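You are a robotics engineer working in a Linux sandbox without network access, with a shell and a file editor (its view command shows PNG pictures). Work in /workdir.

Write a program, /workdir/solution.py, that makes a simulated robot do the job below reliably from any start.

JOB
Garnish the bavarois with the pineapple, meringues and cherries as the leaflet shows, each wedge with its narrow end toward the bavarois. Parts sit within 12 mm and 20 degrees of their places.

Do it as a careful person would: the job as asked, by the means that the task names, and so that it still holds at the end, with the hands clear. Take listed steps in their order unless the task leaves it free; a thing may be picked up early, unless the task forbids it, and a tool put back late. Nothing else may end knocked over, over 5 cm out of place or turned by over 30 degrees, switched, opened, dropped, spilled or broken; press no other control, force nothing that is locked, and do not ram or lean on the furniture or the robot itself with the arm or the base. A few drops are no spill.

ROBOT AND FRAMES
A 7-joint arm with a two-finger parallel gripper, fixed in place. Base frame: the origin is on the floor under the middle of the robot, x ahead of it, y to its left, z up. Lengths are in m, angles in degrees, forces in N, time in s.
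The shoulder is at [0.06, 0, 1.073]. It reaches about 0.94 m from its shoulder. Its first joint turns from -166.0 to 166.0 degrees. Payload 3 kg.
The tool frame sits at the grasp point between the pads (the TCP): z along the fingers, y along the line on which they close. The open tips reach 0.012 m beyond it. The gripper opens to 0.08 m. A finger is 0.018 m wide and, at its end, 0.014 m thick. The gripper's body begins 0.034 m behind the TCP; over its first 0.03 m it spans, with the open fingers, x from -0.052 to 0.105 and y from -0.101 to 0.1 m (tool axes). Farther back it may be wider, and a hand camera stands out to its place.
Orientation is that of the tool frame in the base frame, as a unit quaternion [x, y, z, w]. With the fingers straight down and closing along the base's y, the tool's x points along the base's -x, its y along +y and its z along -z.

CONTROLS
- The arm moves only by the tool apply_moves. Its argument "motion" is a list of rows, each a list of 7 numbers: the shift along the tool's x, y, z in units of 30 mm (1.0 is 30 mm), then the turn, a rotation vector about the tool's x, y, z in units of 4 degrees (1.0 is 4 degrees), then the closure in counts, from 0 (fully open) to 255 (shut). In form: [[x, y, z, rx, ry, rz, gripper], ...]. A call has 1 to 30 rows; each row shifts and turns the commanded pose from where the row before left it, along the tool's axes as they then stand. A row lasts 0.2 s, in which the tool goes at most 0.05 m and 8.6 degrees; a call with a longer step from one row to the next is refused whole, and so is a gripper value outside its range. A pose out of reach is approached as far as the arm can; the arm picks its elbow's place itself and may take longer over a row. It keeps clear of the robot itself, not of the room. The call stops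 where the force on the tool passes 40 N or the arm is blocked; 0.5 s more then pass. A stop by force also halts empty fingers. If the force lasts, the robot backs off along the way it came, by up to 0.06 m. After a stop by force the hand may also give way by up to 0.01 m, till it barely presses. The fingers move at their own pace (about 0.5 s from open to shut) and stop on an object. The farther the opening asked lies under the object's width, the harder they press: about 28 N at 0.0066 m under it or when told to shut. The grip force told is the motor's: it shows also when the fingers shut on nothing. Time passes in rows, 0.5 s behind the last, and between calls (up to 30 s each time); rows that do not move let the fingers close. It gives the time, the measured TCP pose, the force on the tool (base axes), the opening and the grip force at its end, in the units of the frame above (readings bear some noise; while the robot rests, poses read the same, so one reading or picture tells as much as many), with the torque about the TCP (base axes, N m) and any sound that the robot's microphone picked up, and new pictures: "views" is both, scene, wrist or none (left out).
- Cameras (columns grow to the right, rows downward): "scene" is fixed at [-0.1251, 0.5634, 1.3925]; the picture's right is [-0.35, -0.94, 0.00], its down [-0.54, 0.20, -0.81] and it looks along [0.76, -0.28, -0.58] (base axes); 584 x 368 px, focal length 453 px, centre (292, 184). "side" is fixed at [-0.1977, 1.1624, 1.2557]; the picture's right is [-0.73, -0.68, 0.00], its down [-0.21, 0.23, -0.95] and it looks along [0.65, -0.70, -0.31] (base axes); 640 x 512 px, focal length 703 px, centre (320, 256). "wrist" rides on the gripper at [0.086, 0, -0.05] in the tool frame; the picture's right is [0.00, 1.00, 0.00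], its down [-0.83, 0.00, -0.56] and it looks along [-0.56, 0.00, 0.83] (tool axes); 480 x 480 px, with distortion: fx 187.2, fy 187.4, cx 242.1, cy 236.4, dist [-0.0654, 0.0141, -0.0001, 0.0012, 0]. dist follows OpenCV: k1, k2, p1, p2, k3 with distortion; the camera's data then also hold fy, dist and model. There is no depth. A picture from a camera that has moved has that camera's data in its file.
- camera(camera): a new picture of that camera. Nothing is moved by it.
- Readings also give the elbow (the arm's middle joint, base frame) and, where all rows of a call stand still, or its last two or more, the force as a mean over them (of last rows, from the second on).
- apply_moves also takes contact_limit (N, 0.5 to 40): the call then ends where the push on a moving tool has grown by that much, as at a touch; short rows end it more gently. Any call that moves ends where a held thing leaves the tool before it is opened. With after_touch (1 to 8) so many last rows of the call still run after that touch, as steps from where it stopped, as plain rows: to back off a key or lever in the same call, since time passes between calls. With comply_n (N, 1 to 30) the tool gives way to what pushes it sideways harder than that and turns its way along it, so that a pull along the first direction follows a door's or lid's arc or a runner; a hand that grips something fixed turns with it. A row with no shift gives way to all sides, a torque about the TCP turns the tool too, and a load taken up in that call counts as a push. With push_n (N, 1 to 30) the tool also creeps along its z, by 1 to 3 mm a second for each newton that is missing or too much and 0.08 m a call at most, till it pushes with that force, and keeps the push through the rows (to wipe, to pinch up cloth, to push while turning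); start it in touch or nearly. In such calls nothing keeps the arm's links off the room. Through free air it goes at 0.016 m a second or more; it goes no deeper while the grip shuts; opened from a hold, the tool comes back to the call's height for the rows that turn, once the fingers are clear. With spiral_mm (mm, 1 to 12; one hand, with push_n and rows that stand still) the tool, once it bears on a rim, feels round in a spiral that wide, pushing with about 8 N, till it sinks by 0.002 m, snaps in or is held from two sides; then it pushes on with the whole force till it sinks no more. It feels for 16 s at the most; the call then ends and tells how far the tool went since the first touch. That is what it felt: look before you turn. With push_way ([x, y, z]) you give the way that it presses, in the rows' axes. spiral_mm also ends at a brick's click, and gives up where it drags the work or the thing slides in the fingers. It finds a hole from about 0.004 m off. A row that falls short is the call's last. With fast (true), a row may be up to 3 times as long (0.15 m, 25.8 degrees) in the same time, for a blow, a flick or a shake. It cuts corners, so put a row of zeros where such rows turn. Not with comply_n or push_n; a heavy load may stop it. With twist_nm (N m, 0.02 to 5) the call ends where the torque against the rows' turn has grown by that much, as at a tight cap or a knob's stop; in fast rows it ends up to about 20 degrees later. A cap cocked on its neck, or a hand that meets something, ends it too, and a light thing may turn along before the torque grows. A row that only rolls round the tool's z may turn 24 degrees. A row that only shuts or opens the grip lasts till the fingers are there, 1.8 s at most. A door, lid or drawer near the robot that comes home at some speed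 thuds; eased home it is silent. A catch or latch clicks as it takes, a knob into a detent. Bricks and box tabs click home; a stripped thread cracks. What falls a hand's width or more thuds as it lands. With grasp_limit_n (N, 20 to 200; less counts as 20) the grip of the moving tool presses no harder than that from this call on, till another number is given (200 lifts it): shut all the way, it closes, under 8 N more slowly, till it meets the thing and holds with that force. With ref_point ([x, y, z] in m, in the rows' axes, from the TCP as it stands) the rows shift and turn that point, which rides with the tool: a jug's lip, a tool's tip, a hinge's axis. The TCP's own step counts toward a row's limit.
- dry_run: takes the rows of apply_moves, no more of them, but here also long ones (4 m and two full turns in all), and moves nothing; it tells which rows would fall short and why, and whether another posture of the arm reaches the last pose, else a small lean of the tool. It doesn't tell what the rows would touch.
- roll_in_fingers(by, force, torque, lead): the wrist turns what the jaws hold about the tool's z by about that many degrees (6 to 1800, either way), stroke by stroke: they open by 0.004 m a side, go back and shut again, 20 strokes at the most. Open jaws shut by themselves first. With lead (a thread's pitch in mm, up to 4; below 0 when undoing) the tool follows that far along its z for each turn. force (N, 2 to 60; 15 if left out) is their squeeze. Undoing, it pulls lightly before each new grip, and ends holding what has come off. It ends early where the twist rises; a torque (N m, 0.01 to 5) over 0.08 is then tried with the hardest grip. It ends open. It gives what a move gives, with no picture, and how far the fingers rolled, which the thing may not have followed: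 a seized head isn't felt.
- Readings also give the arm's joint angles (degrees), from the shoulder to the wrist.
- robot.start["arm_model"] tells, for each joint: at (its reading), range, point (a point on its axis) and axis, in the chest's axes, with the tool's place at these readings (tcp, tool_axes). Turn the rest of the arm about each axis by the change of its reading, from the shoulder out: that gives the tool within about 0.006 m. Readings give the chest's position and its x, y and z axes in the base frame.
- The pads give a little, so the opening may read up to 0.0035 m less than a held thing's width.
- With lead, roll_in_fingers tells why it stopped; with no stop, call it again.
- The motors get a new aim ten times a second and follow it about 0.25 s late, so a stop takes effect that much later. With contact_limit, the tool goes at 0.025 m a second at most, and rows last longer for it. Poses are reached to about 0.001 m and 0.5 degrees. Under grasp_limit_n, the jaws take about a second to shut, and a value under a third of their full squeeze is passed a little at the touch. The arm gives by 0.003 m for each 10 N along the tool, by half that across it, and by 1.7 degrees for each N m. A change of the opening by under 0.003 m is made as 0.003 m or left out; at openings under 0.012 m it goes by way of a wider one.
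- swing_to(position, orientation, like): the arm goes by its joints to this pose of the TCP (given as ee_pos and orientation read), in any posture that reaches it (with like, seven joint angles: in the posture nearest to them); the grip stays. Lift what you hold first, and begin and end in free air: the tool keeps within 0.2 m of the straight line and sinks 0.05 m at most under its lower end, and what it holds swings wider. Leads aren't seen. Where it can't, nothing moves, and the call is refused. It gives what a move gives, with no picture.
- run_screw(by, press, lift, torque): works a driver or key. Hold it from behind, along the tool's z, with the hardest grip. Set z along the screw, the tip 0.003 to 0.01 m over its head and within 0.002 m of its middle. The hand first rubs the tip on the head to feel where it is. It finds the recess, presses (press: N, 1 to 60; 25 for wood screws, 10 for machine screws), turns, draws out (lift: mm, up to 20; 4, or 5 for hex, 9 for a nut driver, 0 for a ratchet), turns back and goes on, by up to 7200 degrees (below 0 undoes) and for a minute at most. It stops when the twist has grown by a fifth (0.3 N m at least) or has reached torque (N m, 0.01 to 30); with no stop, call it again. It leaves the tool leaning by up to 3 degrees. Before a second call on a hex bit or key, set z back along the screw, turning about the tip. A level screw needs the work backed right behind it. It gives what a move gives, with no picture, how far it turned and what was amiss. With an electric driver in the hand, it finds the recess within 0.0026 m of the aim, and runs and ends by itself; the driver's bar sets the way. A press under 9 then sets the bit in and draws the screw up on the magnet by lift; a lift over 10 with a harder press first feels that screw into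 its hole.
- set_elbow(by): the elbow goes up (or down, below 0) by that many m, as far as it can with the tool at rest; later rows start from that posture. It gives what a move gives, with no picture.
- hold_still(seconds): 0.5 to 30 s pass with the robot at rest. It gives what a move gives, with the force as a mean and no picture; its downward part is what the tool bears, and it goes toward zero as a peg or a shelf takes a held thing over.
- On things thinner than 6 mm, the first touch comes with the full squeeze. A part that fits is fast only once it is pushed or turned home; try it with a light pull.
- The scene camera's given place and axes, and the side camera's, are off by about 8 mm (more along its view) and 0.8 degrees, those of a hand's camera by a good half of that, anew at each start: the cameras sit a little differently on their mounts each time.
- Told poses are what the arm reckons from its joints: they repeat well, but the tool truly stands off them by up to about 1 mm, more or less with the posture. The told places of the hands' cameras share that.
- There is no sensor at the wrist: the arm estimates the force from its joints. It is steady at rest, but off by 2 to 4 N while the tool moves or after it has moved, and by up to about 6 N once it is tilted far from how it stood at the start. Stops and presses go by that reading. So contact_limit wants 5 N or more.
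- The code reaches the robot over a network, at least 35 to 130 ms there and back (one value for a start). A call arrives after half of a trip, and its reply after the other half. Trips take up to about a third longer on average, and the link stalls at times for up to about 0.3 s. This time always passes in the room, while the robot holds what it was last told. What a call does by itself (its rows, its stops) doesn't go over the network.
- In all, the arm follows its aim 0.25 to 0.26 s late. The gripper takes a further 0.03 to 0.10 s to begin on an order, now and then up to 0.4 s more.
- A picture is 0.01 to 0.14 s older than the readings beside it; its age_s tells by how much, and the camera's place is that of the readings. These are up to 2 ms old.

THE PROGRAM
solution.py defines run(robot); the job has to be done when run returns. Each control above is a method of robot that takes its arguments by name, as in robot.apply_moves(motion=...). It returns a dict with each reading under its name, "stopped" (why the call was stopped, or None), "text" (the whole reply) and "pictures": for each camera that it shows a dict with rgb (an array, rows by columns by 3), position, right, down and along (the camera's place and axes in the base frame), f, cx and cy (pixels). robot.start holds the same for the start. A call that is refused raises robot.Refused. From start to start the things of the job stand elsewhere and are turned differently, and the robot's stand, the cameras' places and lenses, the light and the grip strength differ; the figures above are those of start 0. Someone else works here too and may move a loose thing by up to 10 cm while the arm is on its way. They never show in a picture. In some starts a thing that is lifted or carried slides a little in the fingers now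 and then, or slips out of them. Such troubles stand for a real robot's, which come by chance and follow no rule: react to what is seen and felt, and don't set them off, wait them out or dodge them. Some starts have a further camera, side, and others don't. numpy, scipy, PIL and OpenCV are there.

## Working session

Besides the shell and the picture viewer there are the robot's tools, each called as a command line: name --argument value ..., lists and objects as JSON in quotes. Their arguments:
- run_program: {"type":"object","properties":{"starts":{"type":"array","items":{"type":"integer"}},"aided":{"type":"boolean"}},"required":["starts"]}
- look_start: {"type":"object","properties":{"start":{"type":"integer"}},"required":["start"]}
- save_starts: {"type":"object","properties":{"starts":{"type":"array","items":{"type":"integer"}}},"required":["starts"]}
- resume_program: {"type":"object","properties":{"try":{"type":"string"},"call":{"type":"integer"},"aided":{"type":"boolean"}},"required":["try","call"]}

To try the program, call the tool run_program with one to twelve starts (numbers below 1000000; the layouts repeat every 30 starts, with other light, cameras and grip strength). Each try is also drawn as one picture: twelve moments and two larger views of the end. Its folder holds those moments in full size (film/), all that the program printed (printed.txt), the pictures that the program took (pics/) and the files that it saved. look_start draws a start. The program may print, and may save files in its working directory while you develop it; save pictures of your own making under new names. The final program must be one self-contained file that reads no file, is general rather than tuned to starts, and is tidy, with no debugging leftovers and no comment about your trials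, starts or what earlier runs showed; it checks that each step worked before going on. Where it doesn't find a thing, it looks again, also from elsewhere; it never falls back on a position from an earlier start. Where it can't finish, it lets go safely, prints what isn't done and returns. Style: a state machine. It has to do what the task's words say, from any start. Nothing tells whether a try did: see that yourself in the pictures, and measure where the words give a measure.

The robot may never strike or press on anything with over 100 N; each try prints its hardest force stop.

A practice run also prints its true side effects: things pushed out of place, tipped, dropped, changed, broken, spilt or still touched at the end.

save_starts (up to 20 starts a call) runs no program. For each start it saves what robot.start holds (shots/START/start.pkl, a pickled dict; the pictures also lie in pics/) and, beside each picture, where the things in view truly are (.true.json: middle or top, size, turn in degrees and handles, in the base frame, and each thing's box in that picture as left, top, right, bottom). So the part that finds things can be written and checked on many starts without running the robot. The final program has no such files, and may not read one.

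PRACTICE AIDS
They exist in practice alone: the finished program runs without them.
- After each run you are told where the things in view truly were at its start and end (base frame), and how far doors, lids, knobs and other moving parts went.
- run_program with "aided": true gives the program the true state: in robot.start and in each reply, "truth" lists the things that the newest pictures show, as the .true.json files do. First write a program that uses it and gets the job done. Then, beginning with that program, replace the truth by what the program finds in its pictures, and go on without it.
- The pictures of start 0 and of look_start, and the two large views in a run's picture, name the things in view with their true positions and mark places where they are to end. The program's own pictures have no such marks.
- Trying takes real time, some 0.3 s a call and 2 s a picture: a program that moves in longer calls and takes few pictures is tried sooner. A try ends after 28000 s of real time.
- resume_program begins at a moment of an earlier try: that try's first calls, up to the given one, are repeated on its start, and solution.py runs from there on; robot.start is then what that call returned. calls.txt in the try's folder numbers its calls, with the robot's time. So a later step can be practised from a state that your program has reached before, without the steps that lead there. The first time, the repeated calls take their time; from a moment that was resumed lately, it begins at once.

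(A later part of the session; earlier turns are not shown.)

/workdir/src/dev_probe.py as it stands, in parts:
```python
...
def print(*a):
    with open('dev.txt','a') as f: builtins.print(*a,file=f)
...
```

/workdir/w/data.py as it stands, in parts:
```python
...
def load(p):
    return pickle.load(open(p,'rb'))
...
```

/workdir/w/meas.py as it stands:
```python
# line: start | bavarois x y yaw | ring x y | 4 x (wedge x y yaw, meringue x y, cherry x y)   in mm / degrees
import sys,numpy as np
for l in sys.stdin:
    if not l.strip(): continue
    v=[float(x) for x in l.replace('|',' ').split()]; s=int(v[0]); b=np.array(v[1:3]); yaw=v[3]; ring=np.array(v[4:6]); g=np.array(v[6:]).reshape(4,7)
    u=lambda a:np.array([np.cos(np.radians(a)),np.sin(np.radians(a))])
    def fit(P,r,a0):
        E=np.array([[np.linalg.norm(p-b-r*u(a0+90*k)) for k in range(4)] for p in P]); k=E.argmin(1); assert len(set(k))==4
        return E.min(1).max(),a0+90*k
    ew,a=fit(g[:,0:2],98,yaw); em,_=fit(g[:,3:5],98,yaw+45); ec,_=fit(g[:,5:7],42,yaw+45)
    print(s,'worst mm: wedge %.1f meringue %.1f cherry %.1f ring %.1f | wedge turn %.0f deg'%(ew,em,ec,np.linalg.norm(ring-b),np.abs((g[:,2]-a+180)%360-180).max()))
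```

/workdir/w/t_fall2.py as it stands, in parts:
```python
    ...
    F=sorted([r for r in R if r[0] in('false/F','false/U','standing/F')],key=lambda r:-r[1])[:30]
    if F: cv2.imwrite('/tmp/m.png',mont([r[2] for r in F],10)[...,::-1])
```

View /workdir/runs/043_start1025/film.png

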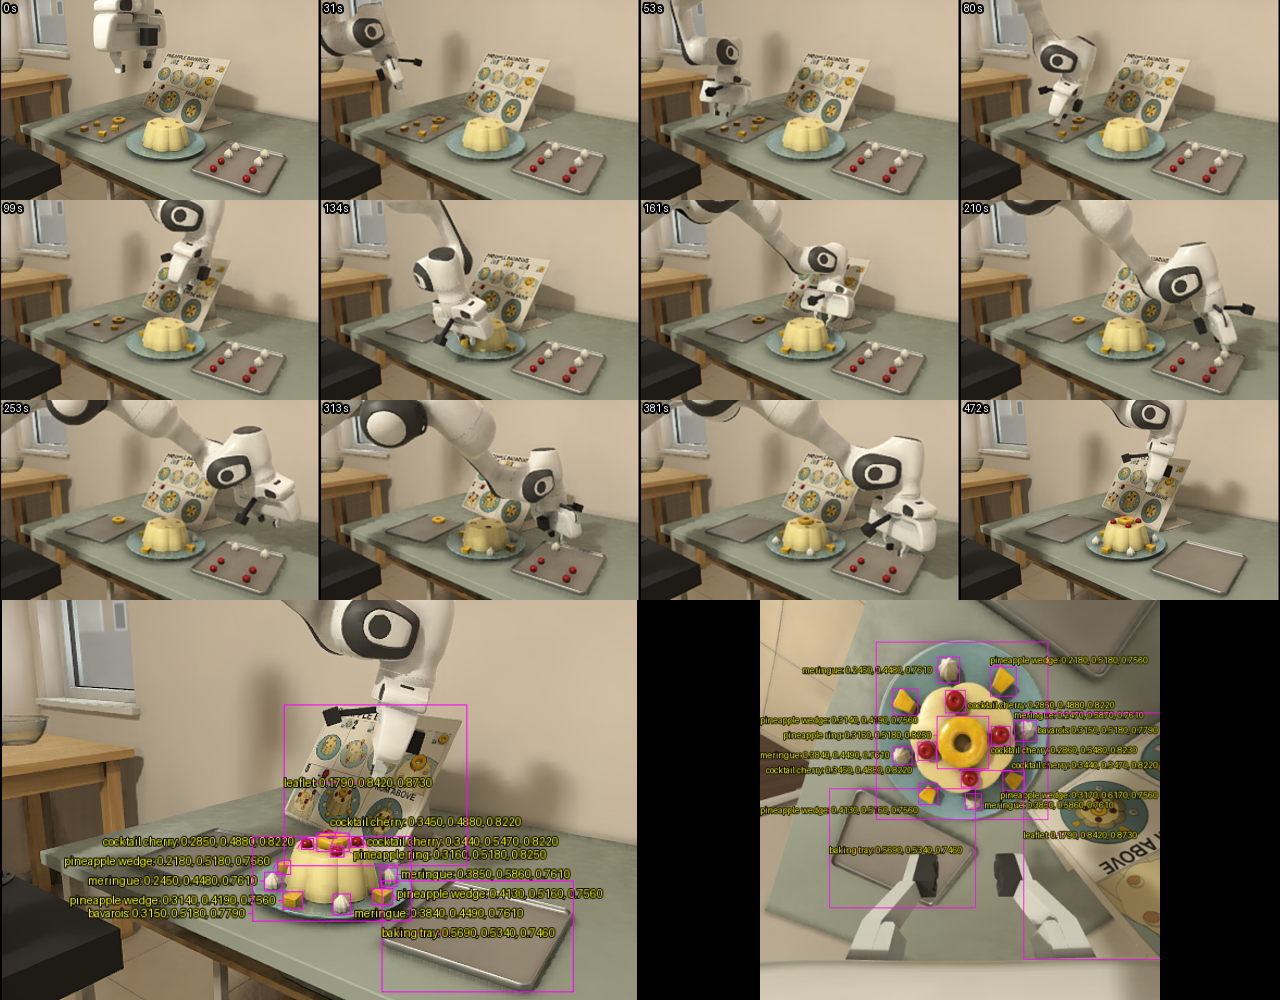

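run_program --starts '[2022,2023,2024,2025,2026,2027,2028,2029,2030,2031,2032,2033]'

```text
start 2022: the program ran to its end; ended at 518 s after 274 calls; force stops 0; side effects: none; picture: runs/044_start2022/film.png
truly, at the start (base frame, m): pineapple ring middle [0.036, 0.58, 0.751], turned 9.0 degrees; pineapple wedge middle [0.103, 0.439, 0.752], turned 29.0 degrees; meringue middle [0.686, 0.592, 0.757], turned 12.0 degrees; cocktail cherry middle [0.71, 0.476, 0.753], turned 12.0 degrees; pineapple wedge middle [0.014, 0.425, 0.752], turned 109.0 degrees; meringue middle [0.598, 0.574, 0.757], turned 12.0 degrees; cocktail cherry middle [0.622, 0.458, 0.753], turned 12.0 degrees; pineapple wedge middle [0.092, 0.51, 0.752], turned -146.0 degrees; meringue middle [0.699, 0.532, 0.757], turned 12.0 degrees; cocktail cherry middle [0.721, 0.424, 0.753], turned 12.0 degrees; pineapple wedge middle [0.003, 0.497, 0.752], turned -51.0 degrees; meringue middle [0.611, 0.513, 0.757], turned 12.0 degrees; cocktail cherry middle [0.633, 0.406, 0.753], turned 12.0 degrees; baking tray middle [0.047, 0.506, 0.746], turned 9.0 degrees; bavarois middle [0.365, 0.518, 0.779], turned 0.0 degrees
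truly, at the end (base frame, m): pineapple ring middle [0.364, 0.517, 0.825], turned -22.0 degrees; pineapple wedge middle [0.463, 0.518, 0.756], turned -1.0 degrees; meringue middle [0.434, 0.449, 0.761], turned 95.0 degrees; cocktail cherry middle [0.334, 0.548, 0.822], turned 93.0 degrees; pineapple wedge middle [0.267, 0.519, 0.756], turned 179.0 degrees; meringue middle [0.435, 0.589, 0.761], turned 109.0 degrees; cocktail cherry middle [0.395, 0.489, 0.822], turned 87.0 degrees; pineapple wedge middle [0.365, 0.617, 0.756], turned 89.0 degrees; meringue middle [0.296, 0.588, 0.761], turned -72.0 degrees; cocktail cherry middle [0.395, 0.548, 0.822], turned -27.0 degrees; pineapple wedge middle [0.365, 0.422, 0.756], turned -90.0 degrees; meringue middle [0.296, 0.45, 0.761], turned -86.0 degrees; cocktail cherry middle [0.335, 0.489, 0.822], turned -33.0 degrees; bavarois middle [0.365, 0.518, 0.779], turned 0.0 degrees; leaflet middle [0.181, 0.802, 0.873], turned -6.0 degrees; baking tray middle [0.047, 0.506, 0.746], turned 9.0 degrees
The bavarois is garnished.

start 2023: the program ran to its end; ended at 425 s after 251 calls; force stops 0; side effects: none; picture: runs/044_start2023/film.png
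truly, at the start (base frame, m): pineapple ring middle [0.063, 0.523, 0.751], turned -7.0 degrees; pineapple wedge middle [0.09, 0.369, 0.752], turned 13.0 degrees; meringue middle [0.63, 0.528, 0.757], turned -6.0 degrees; cocktail cherry middle [0.617, 0.41, 0.753], turned -6.0 degrees; pineapple wedge middle [0.0, 0.379, 0.752], turned 93.0 degrees; meringue middle [0.541, 0.538, 0.757], turned -6.0 degrees; cocktail cherry middle [0.527, 0.42, 0.753], turned -6.0 degrees; pineapple wedge middle [0.098, 0.44, 0.752], turned -162.0 degrees; meringue middle [0.623, 0.466, 0.757], turned -6.0 degrees; cocktail cherry middle [0.611, 0.357, 0.753], turned -6.0 degrees; pineapple wedge middle [0.009, 0.451, 0.752], turned -67.0 degrees; meringue middle [0.534, 0.476, 0.757], turned -6.0 degrees; cocktail cherry middle [0.521, 0.367, 0.753], turned -6.0 degrees; bavarois middle [0.315, 0.468, 0.779], turned 0.0 degrees; baking tray middle [0.576, 0.449, 0.746], turned -6.0 degrees
truly, at the end (base frame, m): pineapple ring middle [0.314, 0.468, 0.825], turned -28.0 degrees; pineapple wedge middle [0.411, 0.469, 0.756], turned -1.0 degrees; meringue middle [0.384, 0.398, 0.761], turned 68.0 degrees; cocktail cherry middle [0.285, 0.498, 0.822], turned 76.0 degrees; pineapple wedge middle [0.316, 0.566, 0.756], turned 91.0 degrees; meringue middle [0.246, 0.401, 0.761], turned 114.0 degrees; cocktail cherry middle [0.344, 0.498, 0.822], turned -23.0 degrees; pineapple wedge middle [0.218, 0.469, 0.756], turned -180.0 degrees; meringue middle [0.247, 0.538, 0.761], turned 8.0 degrees; cocktail cherry middle [0.344, 0.438, 0.822], turned 61.0 degrees; pineapple wedge middle [0.313, 0.371, 0.756], turned -89.0 degrees; meringue middle [0.383, 0.538, 0.761], turned 1.0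 degrees; cocktail cherry middle [0.285, 0.439, 0.822], turned -29.0 degrees; bavarois middle [0.315, 0.468, 0.779], turned 0.0 degrees; baking tray middle [0.054, 0.449, 0.746], turned -7.0 degrees; leaflet middle [0.176, 0.791, 0.873], turned 4.0 degrees
The bavarois is garnished.

start 2024: the program ran to its end; ended at 446 s after 258 calls; force stops 0; side effects: none; picture: runs/044_start2024/film.png
truly, at the start (base frame, m): pineapple ring middle [0.161, 0.539, 0.751], turned -9.0 degrees; pineapple wedge middle [0.182, 0.384, 0.752], turned 11.0 degrees; meringue middle [0.747, 0.531, 0.757], turned 2.0 degrees; cocktail cherry middle [0.75, 0.412, 0.753], turned 2.0 degrees; pineapple wedge middle [0.093, 0.398, 0.752], turned 91.0 degrees; meringue middle [0.657, 0.528, 0.757], turned 2.0 degrees; cocktail cherry middle [0.66, 0.409, 0.753], turned 2.0 degrees; pineapple wedge middle [0.193, 0.455, 0.752], turned -164.0 degrees; meringue middle [0.749, 0.469, 0.757], turned 2.0 degrees; cocktail cherry middle [0.752, 0.359, 0.753], turned 2.0 degrees; pineapple wedge middle [0.104, 0.469, 0.752], turned -69.0 degrees; meringue middle [0.659, 0.466, 0.757], turned 2.0 degrees; cocktail cherry middle [0.662, 0.356, 0.753], turned 2.0 degrees; baking tray middle [0.149, 0.465, 0.746], turned -9.0 degrees; bavarois middle [0.415, 0.468, 0.779], turned 0.0 degrees
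truly, at the end (base frame, m): pineapple ring middle [0.414, 0.467, 0.825], turned -32.0 degrees; pineapple wedge middle [0.512, 0.468, 0.756], turned 0.0 degrees; meringue middle [0.484, 0.399, 0.761], turned 92.0 degrees; cocktail cherry middle [0.384, 0.498, 0.822], turned 91.0 degrees; pineapple wedge middle [0.413, 0.566, 0.756], turned 92.0 degrees; meringue middle [0.343, 0.539, 0.761], turned -155.0 degrees; cocktail cherry middle [0.444, 0.498, 0.822], turned -4.0 degrees; pineapple wedge middle [0.317, 0.468, 0.756], turned 179.0 degrees; meringue middle [0.483, 0.537, 0.761], turned -171.0 degrees; cocktail cherry middle [0.445, 0.438, 0.822], turned 62.0 degrees; pineapple wedge middle [0.413, 0.372, 0.756], turned -89.0 degrees; meringue middle [0.346, 0.401, 0.761], turned 87.0 degrees; cocktail cherry middle [0.384, 0.439, 0.822], turned -32.0 degrees; bavarois middle [0.415, 0.468, 0.779], turned 0.0 degrees; baking tray middle [0.149, 0.465, 0.746], turned -9.0 degrees; leaflet middle [0.141, 0.793, 0.873], turned -11.0 degrees
The bavarois is garnished.

start 2025: the program ran to its end; ended at 611 s after 294 calls; force stops 0; side effects: none; picture: runs/044_start2025/film.png
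truly, at the start (base frame, m): pineapple ring middle [0.488, 0.567, 0.751], turned -57.0 degrees; pineapple wedge middle [0.387, 0.448, 0.752], turned -37.0 degrees; meringue middle [0.913, 0.166, 0.757], turned -40.0 degrees; cocktail cherry middle [0.836, 0.075, 0.753], turned -40.0 degrees; pineapple wedge middle [0.338, 0.523, 0.752], turned 43.0 degrees; meringue middle [0.844, 0.224, 0.757], turned -40.0 degrees; cocktail cherry middle [0.767, 0.133, 0.753], turned -40.0 degrees; pineapple wedge middle [0.447, 0.487, 0.752], turned 148.0 degrees; meringue middle [0.873, 0.119, 0.757], turned -40.0 degrees; cocktail cherry middle [0.802, 0.034, 0.753], turned -40.0 degrees; pineapple wedge middle [0.398, 0.562, 0.752], turned -117.0 degrees; meringue middle [0.804, 0.176, 0.757], turned -40.0 degrees; cocktail cherry middle [0.733, 0.092, 0.753], turned -40.0 degrees; baking tray middle [0.425, 0.526, 0.746], turned -57.0 degrees; bavarois middle [0.624, 0.32, 0.779], turned -45.0 degrees
truly, at the end (base frame, m): pineapple ring middle [0.623, 0.32, 0.825], turned -61.0 degrees; pineapple wedge middle [0.695, 0.254, 0.756], turned -48.0 degrees; meringue middle [0.624, 0.223, 0.761], turned 43.0 degrees; cocktail cherry middle [0.583, 0.32, 0.822], turned 169.0 degrees; pineapple wedge middle [0.556, 0.39, 0.756], turned 137.0 degrees; meringue middle [0.527, 0.321, 0.761], turned 72.0 degrees; cocktail cherry middle [0.666, 0.321, 0.822], turned -72.0 degrees; pineapple wedge middle [0.695, 0.391, 0.756], turned 44.0 degrees; meringue middle [0.626, 0.42, 0.761], turned -125.0 degrees; cocktail cherry middle [0.625, 0.278, 0.822], turned 13.0 degrees; pineapple wedge middle [0.556, 0.251, 0.756], turned -136.0 degrees; meringue middle [0.722, 0.321,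 0.761], turned -152.0 degrees; cocktail cherry middle [0.625, 0.362, 0.822], turned 14.0 degrees; bavarois middle [0.624, 0.32, 0.779], turned -45.0 degrees; baking tray middle [0.824, 0.13, 0.746], turned -40.0 degrees; leaflet middle [0.667, 0.701, 0.873], turned -45.0 degrees
The bavarois is garnished.

start 2026: the program ran to its end; ended at 420 s after 228 calls; force stops 0; side effects: none; picture: runs/044_start2026/film.png
truly, at the start (base frame, m): pineapple ring middle [0.451, 0.596, 0.751], turned -40.0 degrees; pineapple wedge middle [0.388, 0.453, 0.752], turned -20.0 degrees; meringue middle [0.917, 0.141, 0.757], turned -55.0 degrees; cocktail cherry middle [0.819, 0.073, 0.753], turned -55.0 degrees; pineapple wedge middle [0.319, 0.511, 0.752], turned 60.0 degrees; meringue middle [0.865, 0.215, 0.757], turned -55.0 degrees; cocktail cherry middle [0.768, 0.147, 0.753], turned -55.0 degrees; pineapple wedge middle [0.435, 0.508, 0.752], turned 165.0 degrees; meringue middle [0.866, 0.106, 0.757], turned -55.0 degrees; cocktail cherry middle [0.776, 0.043, 0.753], turned -55.0 degrees; pineapple wedge middle [0.366, 0.566, 0.752], turned -100.0 degrees; meringue middle [0.815, 0.179, 0.757], turned -55.0 degrees; cocktail cherry middle [0.724, 0.116, 0.753], turned -55.0 degrees; baking tray middle [0.402, 0.539, 0.746], turned -40.0 degrees; bavarois middle [0.624, 0.32, 0.779], turned -45.0 degrees
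truly, at the end (base frame, m): pineapple ring middle [0.624, 0.32, 0.825], turned -55.0 degrees; pineapple wedge middle [0.694, 0.254, 0.756], turned -48.0 degrees; meringue middle [0.626, 0.224, 0.761], turned 36.0 degrees; cocktail cherry middle [0.624, 0.363, 0.822], turned 13.0 degrees; pineapple wedge middle [0.691, 0.39, 0.756], turned 46.0 degrees; meringue middle [0.623, 0.418, 0.761], turned -147.0 degrees; cocktail cherry middle [0.624, 0.278, 0.822], turned 6.0 degrees; pineapple wedge middle [0.555, 0.389, 0.756], turned 136.0 degrees; meringue middle [0.528, 0.319, 0.761], turned -47.0 degrees; cocktail cherry middle [0.666, 0.321, 0.822], turned -76.0 degrees; pineapple wedge middle [0.556, 0.251, 0.756], turned -136.0 degrees; meringue middle [0.721, 0.321, 0.761], turned 133.0 degrees; cocktail cherry middle [0.582, 0.321, 0.822], turned -84.0 degrees; bavarois middle [0.624, 0.32, 0.779], turned -45.0 degrees; baking tray middle [0.402, 0.539, 0.746], turned -40.0 degrees; leaflet middle [0.68, 0.725, 0.873], turned -55.0 degrees
The bavarois is garnished.

start 2027: the program ran to its end; ended at 452 s after 257 calls; force stops 0; side effects: none; picture: runs/044_start2027/film.png
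truly, at the start (base frame, m): pineapple ring middle [0.014, 0.585, 0.751], turned -24.0 degrees; pineapple wedge middle [-0.007, 0.43, 0.752], turned -4.0 degrees; meringue middle [0.642, 0.61, 0.757], turned 3.0 degrees; cocktail cherry middle [0.649, 0.491, 0.753], turned 3.0 degrees; pineapple wedge middle [-0.089, 0.467, 0.752], turned 76.0 degrees; meringue middle [0.552, 0.605, 0.757], turned 3.0 degrees; cocktail cherry middle [0.559, 0.486, 0.753], turned 3.0 degrees; pineapple wedge middle [0.023, 0.495, 0.752], turned -179.0 degrees; meringue middle [0.645, 0.548, 0.757], turned 3.0 degrees; cocktail cherry middle [0.651, 0.438, 0.753], turned 3.0 degrees; pineapple wedge middle [-0.059, 0.533, 0.752], turned -84.0 degrees; meringue middle [0.555, 0.543, 0.757], turned 3.0 degrees; cocktail cherry middle [0.562, 0.433, 0.753], turned 3.0 degrees
truly, at the end (base frame, m): pineapple ring middle [0.315, 0.517, 0.825], turned -25.0 degrees; pineapple wedge middle [0.316, 0.42, 0.756], turned -90.0 degrees; meringue middle [0.385, 0.449, 0.761], turned 100.0 degrees; cocktail cherry middle [0.286, 0.547, 0.822], turned 78.0 degrees; pineapple wedge middle [0.216, 0.518, 0.756], turned -180.0 degrees; meringue middle [0.384, 0.588, 0.761], turned 101.0 degrees; cocktail cherry middle [0.346, 0.489, 0.822], turned 60.0 degrees; pineapple wedge middle [0.411, 0.519, 0.756], turned -2.0 degrees; meringue middle [0.247, 0.45, 0.761], turned 10.0 degrees; cocktail cherry middle [0.345, 0.548, 0.822], turned -33.0 degrees; pineapple wedge middle [0.315, 0.616, 0.756], turned 91.0 degrees; meringue middle [0.246, 0.588, 0.761], turned 3.0 degrees; cocktail cherry middle [0.286, 0.488, 0.822], turned -31.0 degrees; bavarois middle [0.315, 0.518, 0.779], turned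 0.0 degrees; leaflet middle [0.184, 0.842, 0.873], turned -11.0 degrees; baking tray middle [-0.017, 0.517, 0.746], turned -24.0 degrees
The bavarois is garnished.

start 2028: the program ran to its end; ended at 437 s after 247 calls; force stops 0; side effects: none; picture: runs/044_start2028/film.png
truly, at the start (base frame, m): pineapple ring middle [0.429, 0.483, 0.751], turned -30.0 degrees; pineapple wedge middle [0.393, 0.33, 0.752], turned -10.0 degrees; meringue middle [0.892, 0.04, 0.757], turned -20.0 degrees; cocktail cherry middle [0.852, -0.071, 0.753], turned -20.0 degrees; pineapple wedge middle [0.315, 0.375, 0.752], turned 70.0 degrees; meringue middle [0.808, 0.071, 0.757], turned -20.0 degrees; cocktail cherry middle [0.767, -0.041, 0.753], turned -20.0 degrees; pineapple wedge middle [0.429, 0.393, 0.752], turned 175.0 degrees; meringue middle [0.871, -0.018, 0.757], turned -20.0 degrees; cocktail cherry middle [0.834, -0.121, 0.753], turned -20.0 degrees; pineapple wedge middle [0.351, 0.438, 0.752], turned -90.0 degrees; meringue middle [0.787, 0.013, 0.757], turned -20.0 degrees; cocktail cherry middle [0.749, -0.091, 0.753], turned -20.0 degrees
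truly, at the end (base frame, m): pineapple ring middle [0.588, 0.214, 0.825], turned -53.0 degrees; pineapple wedge middle [0.658, 0.145, 0.756], turned -47.0 degrees; meringue middle [0.588, 0.118, 0.761], turned 23.0 degrees; cocktail cherry middle [0.588, 0.256, 0.822], turned 44.0 degrees; pineapple wedge middle [0.52, 0.283, 0.756], turned 135.0 degrees; meringue middle [0.685, 0.214, 0.761], turned -115.0 degrees; cocktail cherry middle [0.588, 0.172, 0.822], turned 41.0 degrees; pineapple wedge middle [0.658, 0.283, 0.756], turned 45.0 degrees; meringue middle [0.589, 0.311, 0.761], turned -88.0 degrees; cocktail cherry middle [0.631, 0.215, 0.822], turned -77.0 degrees; pineapple wedge middle [0.519, 0.147, 0.756], turned -136.0 degrees; meringue middle [0.491, 0.215, 0.761], turned 93.0 degrees; cocktail cherry middle [0.547, 0.215, 0.822], turned -79.0 degrees; bavarois middle [0.589, 0.214, 0.779], turned -45.0 degrees; leaflet middle [0.674, 0.515, 0.873], turned -47.0 degrees; baking tray middle [0.821, -0.024, 0.746], turned -20.0 degrees
The bavarois is garnished.

start 2029: the program ran to its end; ended at 457 s after 260 calls; force stops 0; side effects: none; picture: runs/044_start2029/film.png
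truly, at the start (base frame, m): pineapple ring middle [-0.001, 0.616, 0.751], turned 1.0 degrees; pineapple wedge middle [0.046, 0.467, 0.752], turned 21.0 degrees; meringue middle [0.612, 0.592, 0.757], turned 6.0 degrees; cocktail cherry middle [0.623, 0.474, 0.753], turned 6.0 degrees; pineapple wedge middle [-0.044, 0.465, 0.752], turned 101.0 degrees; meringue middle [0.522, 0.583, 0.757], turned 6.0 degrees; cocktail cherry middle [0.534, 0.465, 0.753], turned 6.0 degrees; pineapple wedge middle [0.045, 0.539, 0.752], turned -154.0 degrees; meringue middle [0.618, 0.531, 0.757], turned 6.0 degrees; cocktail cherry middle [0.629, 0.421, 0.753], turned 6.0 degrees; pineapple wedge middle [-0.045, 0.537, 0.752], turned -59.0 degrees; meringue middle [0.528, 0.522, 0.757], turned 6.0 degrees; cocktail cherry middle [0.539, 0.412, 0.753], turned 6.0 degrees; bavarois middle [0.315, 0.518, 0.779], turned 0.0 degrees; baking tray middle [0.575, 0.503, 0.746], turned 6.0 degrees
truly, at the end (base frame, m): pineapple ring middle [0.314, 0.516, 0.825], turned -28.0 degrees; pineapple wedge middle [0.412, 0.517, 0.756], turned -3.0 degrees; meringue middle [0.384, 0.446, 0.761], turned 63.0 degrees; cocktail cherry middle [0.345, 0.547, 0.822], turned -9.0 degrees; pineapple wedge middle [0.315, 0.614, 0.756], turned 90.0 degrees; meringue middle [0.245, 0.449, 0.761], turned 113.0 degrees; cocktail cherry middle [0.344, 0.488, 0.822], turned 73.0 degrees; pineapple wedge middle [0.219, 0.518, 0.756], turned 179.0 degrees; meringue middle [0.383, 0.586, 0.761], turned -94.0 degrees; cocktail cherry middle [0.285, 0.547, 0.822], turned 65.0 degrees; pineapple wedge middle [0.314, 0.419, 0.756], turned -90.0 degrees; meringue middle [0.245, 0.587, 0.761], turned 5.0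 degrees; cocktail cherry middle [0.285, 0.488, 0.822], turned -32.0 degrees; bavarois middle [0.315, 0.518, 0.779], turned 0.0 degrees; baking tray middle [0.575, 0.503, 0.746], turned 6.0 degrees; leaflet middle [0.145, 0.849, 0.873], turned -14.0 degrees
The bavarois is garnished.

start 2030: the program ran to its end; ended at 459 s after 261 calls; force stops 0; side effects: none; picture: runs/044_start2030/film.png
truly, at the start (base frame, m): pineapple ring middle [0.028, 0.672, 0.751], turned -2.0 degrees; pineapple wedge middle [0.068, 0.521, 0.752], turned 18.0 degrees; meringue middle [0.696, 0.621, 0.757], turned -3.0 degrees; cocktail cherry middle [0.69, 0.502, 0.753], turned -3.0 degrees; pineapple wedge middle [-0.021, 0.523, 0.752], turned 98.0 degrees; meringue middle [0.606, 0.625, 0.757], turned -3.0 degrees; cocktail cherry middle [0.601, 0.506, 0.753], turned -3.0 degrees; pineapple wedge middle [0.071, 0.593, 0.752], turned -157.0 degrees; meringue middle [0.693, 0.559, 0.757], turned -3.0 degrees; cocktail cherry middle [0.688, 0.449, 0.753], turned -3.0 degrees; pineapple wedge middle [-0.019, 0.595, 0.752], turned -62.0 degrees; meringue middle [0.603, 0.563, 0.757], turned -3.0 degrees; cocktail cherry middle [0.598, 0.453, 0.753], turned -3.0 degrees; bavarois middle [0.365, 0.568, 0.779], turned 0.0 degrees; baking tray middle [0.647, 0.538, 0.746], turned -3.0 degrees
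truly, at the end (base frame, m): pineapple ring middle [0.364, 0.569, 0.825], turned -31.0 degrees; pineapple wedge middle [0.266, 0.568, 0.756], turned 178.0 degrees; meringue middle [0.432, 0.499, 0.761], turned 87.0 degrees; cocktail cherry middle [0.335, 0.598, 0.822], turned 80.0 degrees; pineapple wedge middle [0.462, 0.566, 0.756], turned 0.0 degrees; meringue middle [0.295, 0.5, 0.761], turned -27.0 degrees; cocktail cherry middle [0.395, 0.539, 0.822], turned 71.0 degrees; pineapple wedge middle [0.365, 0.663, 0.756], turned 89.0 degrees; meringue middle [0.296, 0.637, 0.761], turned -86.0 degrees; cocktail cherry middle [0.396, 0.598, 0.822], turned -33.0 degrees; pineapple wedge middle [0.364, 0.471, 0.756], turned -91.0 degrees; meringue middle [0.433, 0.635, 0.761], turned -175.0 degrees; cocktail cherry middle [0.336, 0.538, 0.822], turned -32.0 degrees; bavarois middle [0.365, 0.568, 0.779], turned 0.0 degrees; baking tray middle [0.026, 0.597, 0.746], turned -2.0 degrees; leaflet middle [0.082, 0.897, 0.873], turned 7.0 degrees
The bavarois is garnished.

start 2031: the program ran to its end; ended at 462 s after 262 calls; force stops 0; side effects: none; picture: runs/044_start2031/film.png
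truly, at the start (base frame, m): pineapple ring middle [-0.012, 0.629, 0.751], turned -19.0 degrees; pineapple wedge middle [-0.019, 0.473, 0.752], turned 1.0 degrees; meringue middle [0.63, 0.652, 0.757], turned 8.0 degrees; cocktail cherry middle [0.647, 0.534, 0.753], turned 8.0 degrees; pineapple wedge middle [-0.104, 0.503, 0.752], turned 81.0 degrees; meringue middle [0.541, 0.639, 0.757], turned 8.0 degrees; cocktail cherry middle [0.558, 0.521, 0.753], turned 8.0 degrees; pineapple wedge middle [0.005, 0.541, 0.752], turned -174.0 degrees; meringue middle [0.639, 0.591, 0.757], turned 8.0 degrees; cocktail cherry middle [0.655, 0.482, 0.753], turned 8.0 degrees; pineapple wedge middle [-0.08, 0.571, 0.752], turned -79.0 degrees; meringue middle [0.55, 0.578, 0.757], turned 8.0 degrees; cocktail cherry middle [0.566, 0.469, 0.753], turned 8.0 degrees
truly, at the end (base frame, m): pineapple ring middle [0.314, 0.568, 0.825], turned -25.0 degrees; pineapple wedge middle [0.216, 0.566, 0.756], turned 177.0 degrees; meringue middle [0.245, 0.635, 0.761], turned -89.0 degrees; cocktail cherry middle [0.285, 0.597, 0.822], turned 86.0 degrees; pineapple wedge middle [0.412, 0.569, 0.756], turned 0.0 degrees; meringue middle [0.385, 0.499, 0.761], turned 68.0 degrees; cocktail cherry middle [0.345, 0.597, 0.822], turned -14.0 degrees; pineapple wedge middle [0.314, 0.471, 0.756], turned -88.0 degrees; meringue middle [0.246, 0.499, 0.761], turned 9.0 degrees; cocktail cherry middle [0.344, 0.538, 0.822], turned 60.0 degrees; pineapple wedge middle [0.314, 0.664, 0.756], turned 91.0 degrees; meringue middle [0.382, 0.636, 0.761], turned -90.0 degrees; cocktail cherry middle [0.284, 0.538, 0.822], turned -30.0 degrees; bavarois middle [0.315, 0.568, 0.779], turned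 0.0 degrees; leaflet middle [0.119, 0.896, 0.873], turned 4.0 degrees; baking tray middle [-0.037, 0.559, 0.746], turned -19.0 degrees
The bavarois is garnished.

start 2032: the program ran to its end; ended at 503 s after 289 calls; force stops 0; side effects: none; picture: runs/044_start2032/film.png
truly, at the start (base frame, m): pineapple ring middle [0.011, 0.645, 0.751], turned 5.0 degrees; pineapple wedge middle [0.069, 0.499, 0.752], turned 25.0 degrees; meringue middle [0.608, 0.641, 0.757], turned 0.0 degrees; cocktail cherry middle [0.607, 0.522, 0.753], turned 0.0 degrees; pineapple wedge middle [-0.021, 0.491, 0.752], turned 105.0 degrees; meringue middle [0.518, 0.641, 0.757], turned 0.0 degrees; cocktail cherry middle [0.517, 0.522, 0.753], turned 0.0 degrees; pineapple wedge middle [0.063, 0.571, 0.752], turned -150.0 degrees; meringue middle [0.607, 0.579, 0.757], turned 0.0 degrees; cocktail cherry middle [0.607, 0.469, 0.753], turned 0.0 degrees; pineapple wedge middle [-0.027, 0.563, 0.752], turned -55.0 degrees; meringue middle [0.517, 0.579, 0.757], turned 0.0 degrees; cocktail cherry middle [0.517, 0.469, 0.753], turned 0.0 degrees; bavarois middle [0.315, 0.568, 0.779], turned 0.0 degrees; baking tray middle [0.562, 0.556, 0.746], turned 0.0 degrees
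truly, at the end (base frame, m): pineapple ring middle [0.315, 0.568, 0.825], turned -24.0 degrees; pineapple wedge middle [0.315, 0.667, 0.756], turned 87.0 degrees; meringue middle [0.387, 0.498, 0.761], turned 92.0 degrees; cocktail cherry middle [0.345, 0.539, 0.822], turned 74.0 degrees; pineapple wedge middle [0.217, 0.567, 0.756], turned 180.0 degrees; meringue middle [0.248, 0.5, 0.761], turned -67.0 degrees; cocktail cherry middle [0.285, 0.538, 0.822], turned -23.0 degrees; pineapple wedge middle [0.413, 0.57, 0.756], turned -2.0 degrees; meringue middle [0.245, 0.637, 0.761], turned -37.0 degrees; cocktail cherry middle [0.345, 0.599, 0.822], turned -30.0 degrees; pineapple wedge middle [0.315, 0.471, 0.756], turned -87.0 degrees; meringue middle [0.385, 0.638, 0.761], turned -82.0 degrees; cocktail cherry middle [0.286, 0.598, 0.822], turned 60.0 degrees; bavarois middle [0.315, 0.568, 0.779], turned 0.0 degrees; baking tray middle [0.562, 0.556, 0.746], turned 0.0 degrees; leaflet middle [0.159, 0.837, 0.873], turned -5.0 degrees
The bavarois is garnished.

start 2033: the program ran to its end; ended at 450 s after 256 calls; force stops 0; side effects: none; picture: runs/044_start2033/film.png
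truly, at the start (base frame, m): pineapple ring middle [0.417, 0.47, 0.751], turned -36.0 degrees; pineapple wedge middle [0.365, 0.322, 0.752], turned -16.0 degrees; meringue middle [0.874, 0.061, 0.757], turned -35.0 degrees; cocktail cherry middle [0.806, -0.037, 0.753], turned -35.0 degrees; pineapple wedge middle [0.292, 0.375, 0.752], turned 64.0 degrees; meringue middle [0.8, 0.112, 0.757], turned -35.0 degrees; cocktail cherry middle [0.732, 0.014, 0.753], turned -35.0 degrees; pineapple wedge middle [0.407, 0.38, 0.752], turned 169.0 degrees; meringue middle [0.839, 0.01, 0.757], turned -35.0 degrees; cocktail cherry middle [0.776, -0.081, 0.753], turned -35.0 degrees; pineapple wedge middle [0.334, 0.433, 0.752], turned -96.0 degrees; meringue middle [0.765, 0.061, 0.757], turned -35.0 degrees; cocktail cherry middle [0.702, -0.029, 0.753], turned -35.0 degrees
truly, at the end (base frame, m): pineapple ring middle [0.586, 0.213, 0.825], turned -65.0 degrees; pineapple wedge middle [0.659, 0.147, 0.756], turned -49.0 degrees; meringue middle [0.589, 0.117, 0.761], turned 18.0 degrees; cocktail cherry middle [0.546, 0.215, 0.822], turned -46.0 degrees; pineapple wedge middle [0.521, 0.283, 0.756], turned 135.0 degrees; meringue middle [0.492, 0.215, 0.761], turned 68.0 degrees; cocktail cherry middle [0.589, 0.173, 0.822], turned 33.0 degrees; pineapple wedge middle [0.657, 0.284, 0.756], turned 46.0 degrees; meringue middle [0.588, 0.311, 0.761], turned -50.0 degrees; cocktail cherry middle [0.589, 0.257, 0.822], turned 12.0 degrees; pineapple wedge middle [0.52, 0.146, 0.756], turned -136.0 degrees; meringue middle [0.686, 0.215, 0.761], turned -174.0 degrees; cocktail cherry middle [0.63, 0.215, 0.822], turned -77.0 degrees; bavarois middle [0.589, 0.214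, 0.779], turned -45.0 degrees; baking tray middle [0.789, 0.016, 0.746], turned -35.0 degrees; baking tray middle [0.373, 0.409, 0.746], turned -36.0 degrees
The bavarois is garnished.
```

```bash
cd /workdir; python3 w/meas.py <<'E'
2022|365 518 0|364 517|463 518 -1 434 449 334 548|267 519 179 435 589 395 489|365 617 89 296 588 395 548|365 422 -90 296 450 335 489
2023|315 468 0|314 468|411 469 -1 384 398 285 498|316 566 91 246 401 344 498|218 469 -180 247 538 344 438|313 371 -89 383 538 285 439
2024|415 468 0|414 467|512 468 0 484 399 384 498|413 566 92 343 539 444 498|317 468 179 483 537 445 438|413 372 -89 346 401 384 439
2025|624 320 -45|623 320|695 254 -48 624 223 583 320|556 390 137 527 321 666 321|695 391 44 626 420 625 278|556 251 -136 722 321 625 362
2026|624 320 -45|624 320|694 254 -48 626 224 624 363|691 390 46 623 418 624 278|555 389 136 528 319 666 321|556 251 -136 721 321 582 321
2027|315 518 0|315 517|316 420 -90 385 449 286 547|216 518 -180 384 588 346 489|411 519 -2 247 450 345 548|315 616 91 246 588 286 488
2028|589 214 -45|588 214|658 145 -47 588 118 588 256|520 283 135 685 214 588 172|658 283 45 589 311 631 215|519 147 -136 491 215 547 215
2029|315 518 0|314 516|412 517 -3 384 446 345 547|315 614 90 245 449 344 488|219 518 179 383 586 285 547|314 419 -90 245 587 285 488
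2030|365 568 0|364 569|266 568 178 432 499 335 598|462 566 0 295 500 395 539|365 663 89 296 637 396 598|364 471 -91 433 635 336 538
2031|315 568 0|314 568|216 566 177 245 635 285 597|412 569 0 385 499 345 597|314 471 -88 246 499 344 538|314 664 91 382 636 284 538
2032|315 568 0|315 568|315 667 87 387 498 345 539|217 567 180 248 500 285 538|413 570 -2 245 637 345 599|315 471 -87 385 638 286 598
2033|589 214 -45|586 213|659 147 -49 589 117 546 215|521 283 135 492 215 589 173|657 284 46 588 311 589 257|520 146 -136 686 215 630 215
E
ls runs/044_start2025/pics | head -8; ls runs/044_start2025/pics | wc -l; f=$(ls runs/044_start2025/pics/*.json | sed -n 10p); echo $f; head -c 700 $f; echo; for d in runs/043* runs/044*; do echo -n "$(basename $d):$(grep -c camera $d/calls.txt) "; done
```

```text
2022 worst mm: wedge 2.0 meringue 1.8 cherry 1.3 ring 1.4 | wedge turn 1 deg
2023 worst mm: wedge 2.2 meringue 2.3 cherry 0.8 ring 1.0 | wedge turn 1 deg
2024 worst mm: wedge 2.8 meringue 3.2 cherry 1.5 ring 1.4 | wedge turn 2 deg
2025 worst mm: wedge 3.7 meringue 2.8 cherry 1.0 ring 1.0 | wedge turn 3 deg
2026 worst mm: wedge 3.4 meringue 2.8 cherry 1.0 ring 0.0 | wedge turn 3 deg
2027 worst mm: wedge 2.2 meringue 1.8 cherry 1.5 ring 1.0 | wedge turn 2 deg
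2028 worst mm: wedge 2.4 meringue 2.2 cherry 1.0 ring 1.0 | wedge turn 2 deg
2029 worst mm: wedge 2.0 meringue 2.7 cherry 0.8 ring 2.2 | wedge turn 3 deg
2030 worst mm: wedge 3.0 meringue 2.6 cherry 1.3 ring 1.4 | wedge turn 2 deg
2031 worst mm: wedge 2.2 meringue 2.6 cherry 1.3 ring 1.0 | wedge turn 3 deg
2032 worst mm: wedge 2.0 meringue 2.8 cherry 1.3 ring 0.0 | wedge turn 3 deg
2033 worst mm: wedge 2.4 meringue 1.4 cherry 1.4 ring 3.2 | wedge turn 4 deg
000_scene.json
000_scene.png
000_side.json
000_side.png
000_wrist.json
000_wrist.png
002_wrist.json
002_wrist.png
136
runs/044_start2025/pics/018_wrist.json
{"position": [0.428, 0.5287, 0.9443], "right": [0.4263, -0.9046, 0.0007], "down": [-0.8533, -0.4019, 0.332], "along": [-0.3001, -0.142, -0.9433], "f": 187.2, "cx": 242.1, "cy": 236.4, "fy": 187.4, "dist": [-0.0654, 0.0141, -0.0001, 0.0012, 0], "model": "radial", "age_s": 0.019}
043_start1020:48 043_start1021:48 043_start1022:48 043_start1023:49 043_start1024:48 043_start1025:50 043_start1026:48 043_start1027:48 043_start1028:48 043_start1029:48 043_start1030:50 043_start1031:48 044_start2022:51 044_start2023:48 044_start2024:48 044_start2025:65 044_start2026:50 044_start2027:48 044_start2028:48 044_start2029:50 044_start2030:48 044_start2031:50 044_start2032:56 044_start2033:49 
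```

```bash
cd /workdir; cat > w/sheet.py <<'E'
# sheet.py RUNDIR i0 i1 : contact sheet of the i0-th to i1-th wrist pictures
import sys,glob,cv2,numpy as np
d=sys.argv[1]; F=sorted(glob.glob(d+'/pics/*_wrist.png'))[int(sys.argv[2]):int(sys.argv[3])]
T={int(l.split()[0]):l.split()[1] for l in open(d+'/calls.txt') if l[0].isdigit()}
I=[]
for k,f in enumerate(F):
    im=cv2.resize(cv2.imread(f)[:400,40:440],(260,260),interpolation=cv2.INTER_AREA); n=int(f.split('/')[-1][:3])
    cv2.putText(im,'%d c%d %ss'%(k+int(sys.argv[2]),n,T.get(n,'')),(3,14),0,0.45,(0,255,255),1); I.append(im)
while len(I)%6: I.append(np.zeros_like(I[0]))
cv2.imwrite('/tmp/m.png',np.vstack([np.hstack(I[i:i+6]) for i in range(0,len(I),6)]))
E
cat > w/path.py <<'E'
import sys,glob,json,numpy as np
for d in sys.argv[1:]:
    F=sorted(glob.glob(d+'/pics/*_wrist.json')); out=[]; last=0
    for k,f in enumerate(F):
        p=json.load(open(f))['position']; n=int(f.split('/')[-1][:3]); out.append('%d:+%d z%d'%(k,n-last,round(100*(p[2]-0.744)))); last=n
    print(d,' '.join(out[8:]))
E
python3 w/path.py runs/044_start2023 runs/044_start2025 runs/044_start2032 runs/044_start2022
```

```text
runs/044_start2023 8:+3 z24 9:+2 z20 10:+5 z15 11:+2 z11 12:+14 z27 13:+3 z15 14:+2 z11 15:+13 z27 16:+5 z15 17:+2 z11 18:+14 z27 19:+2 z13 20:+3 z9 21:+13 z27 22:+4 z15 23:+2 z13 24:+22 z27 25:+2 z15 26:+3 z12 27:+17 z27 28:+2 z14 29:+2 z12 30:+28 z27 31:+4 z13 32:+2 z10 33:+19 z27 34:+4 z12 35:+2 z9 36:+11 z27 37:+2 z12 38:+2 z9 39:+11 z27 40:+3 z12 41:+2 z9 42:+11 z27 43:+4 z12 44:+2 z9 45:+11 z27 46:+2 z12 47:+2 z9 48:+12 z27
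runs/044_start2025 8:+3 z24 9:+2 z20 10:+3 z15 11:+2 z11 12:+13 z27 13:+3 z15 14:+2 z11 15:+13 z27 16:+3 z13 17:+2 z9 18:+13 z27 19:+2 z14 20:+3 z10 21:+11 z27 22:+3 z15 23:+2 z12 24:+21 z27 25:+3 z15 26:+2 z12 27:+22 z27 28:+2 z20 29:+3 z12 30:+3 z20 31:+2 z20 32:+3 z20 33:+2 z16 34:+3 z16 35:+2 z16 36:+3 z16 37:+2 z16 38:+3 z20 39:+2 z20 40:+3 z16 41:+2 z20 42:+3 z22 43:+2 z20 44:+25 z27 45:+2 z14 46:+2 z12 47:+19 z27 48:+3 z17 49:+2 z14 50:+20 z27 51:+4 z12 52:+2 z8 53:+10 z27 54:+2 z12 55:+3 z9 56:+10 z27 57:+2 z12 58:+2 z9 59:+11 z27 60:+2 z12 61:+2 z9 62:+11 z27 63:+2 z13 64:+2 z10 65:+11 z27
runs/044_start2032 8:+4 z24 9:+2 z20 10:+3 z15 11:+2 z11 12:+13 z27 13:+2 z15 14:+3 z11 15:+14 z27 16:+3 z13 17:+2 z9 18:+13 z27 19:+2 z14 20:+3 z11 21:+3 z14 22:+2 z11 23:+12 z27 24:+3 z14 25:+2 z12 26:+20 z20 27:+3 z14 28:+2 z12 29:+12 z20 30:+3 z14 31:+2 z12 32:+18 z27 33:+3 z15 34:+2 z13 35:+20 z27 36:+3 z16 37:+2 z14 38:+25 z27 39:+2 z13 40:+2 z10 41:+25 z27 42:+3 z12 43:+2 z9 44:+11 z27 45:+2 z12 46:+2 z9 47:+11 z27 48:+2 z12 49:+2 z9 50:+11 z27 51:+2 z12 52:+2 z9 53:+11 z27 54:+2 z12 55:+2 z9 56:+11 z27
runs/044_start2022 8:+5 z24 9:+2 z20 10:+3 z15 11:+2 z11 12:+13 z27 13:+3 z15 14:+2 z11 15:+13 z27 16:+4 z14 17:+2 z11 18:+13 z27 19:+2 z13 20:+3 z9 21:+13 z27 22:+3 z14 23:+2 z12 24:+27 z20 25:+4 z14 26:+2 z12 27:+21 z27 28:+3 z15 29:+2 z13 30:+19 z27 31:+3 z15 32:+2 z12 33:+25 z27 34:+3 z16 35:+3 z14 36:+22 z27 37:+2 z12 38:+3 z9 39:+10 z27 40:+3 z12 41:+2 z9 42:+10 z27 43:+3 z12 44:+2 z9 45:+10 z27 46:+3 z13 47:+2 z10 48:+10 z27 49:+3 z13 50:+2 z9 51:+10 z27
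```

```bash
cd /workdir; python3 w/sheet.py runs/044_start2025 27 45; cp /tmp/m.png /tmp/m1.png; python3 w/sheet.py runs/044_start2032 19 37; cp /tmp/m.png /tmp/m2.png; python3 w/sheet.py runs/044_start2022 22 28; cp /tmp/m.png /tmp/m3.png
```

```text
(no output)
```

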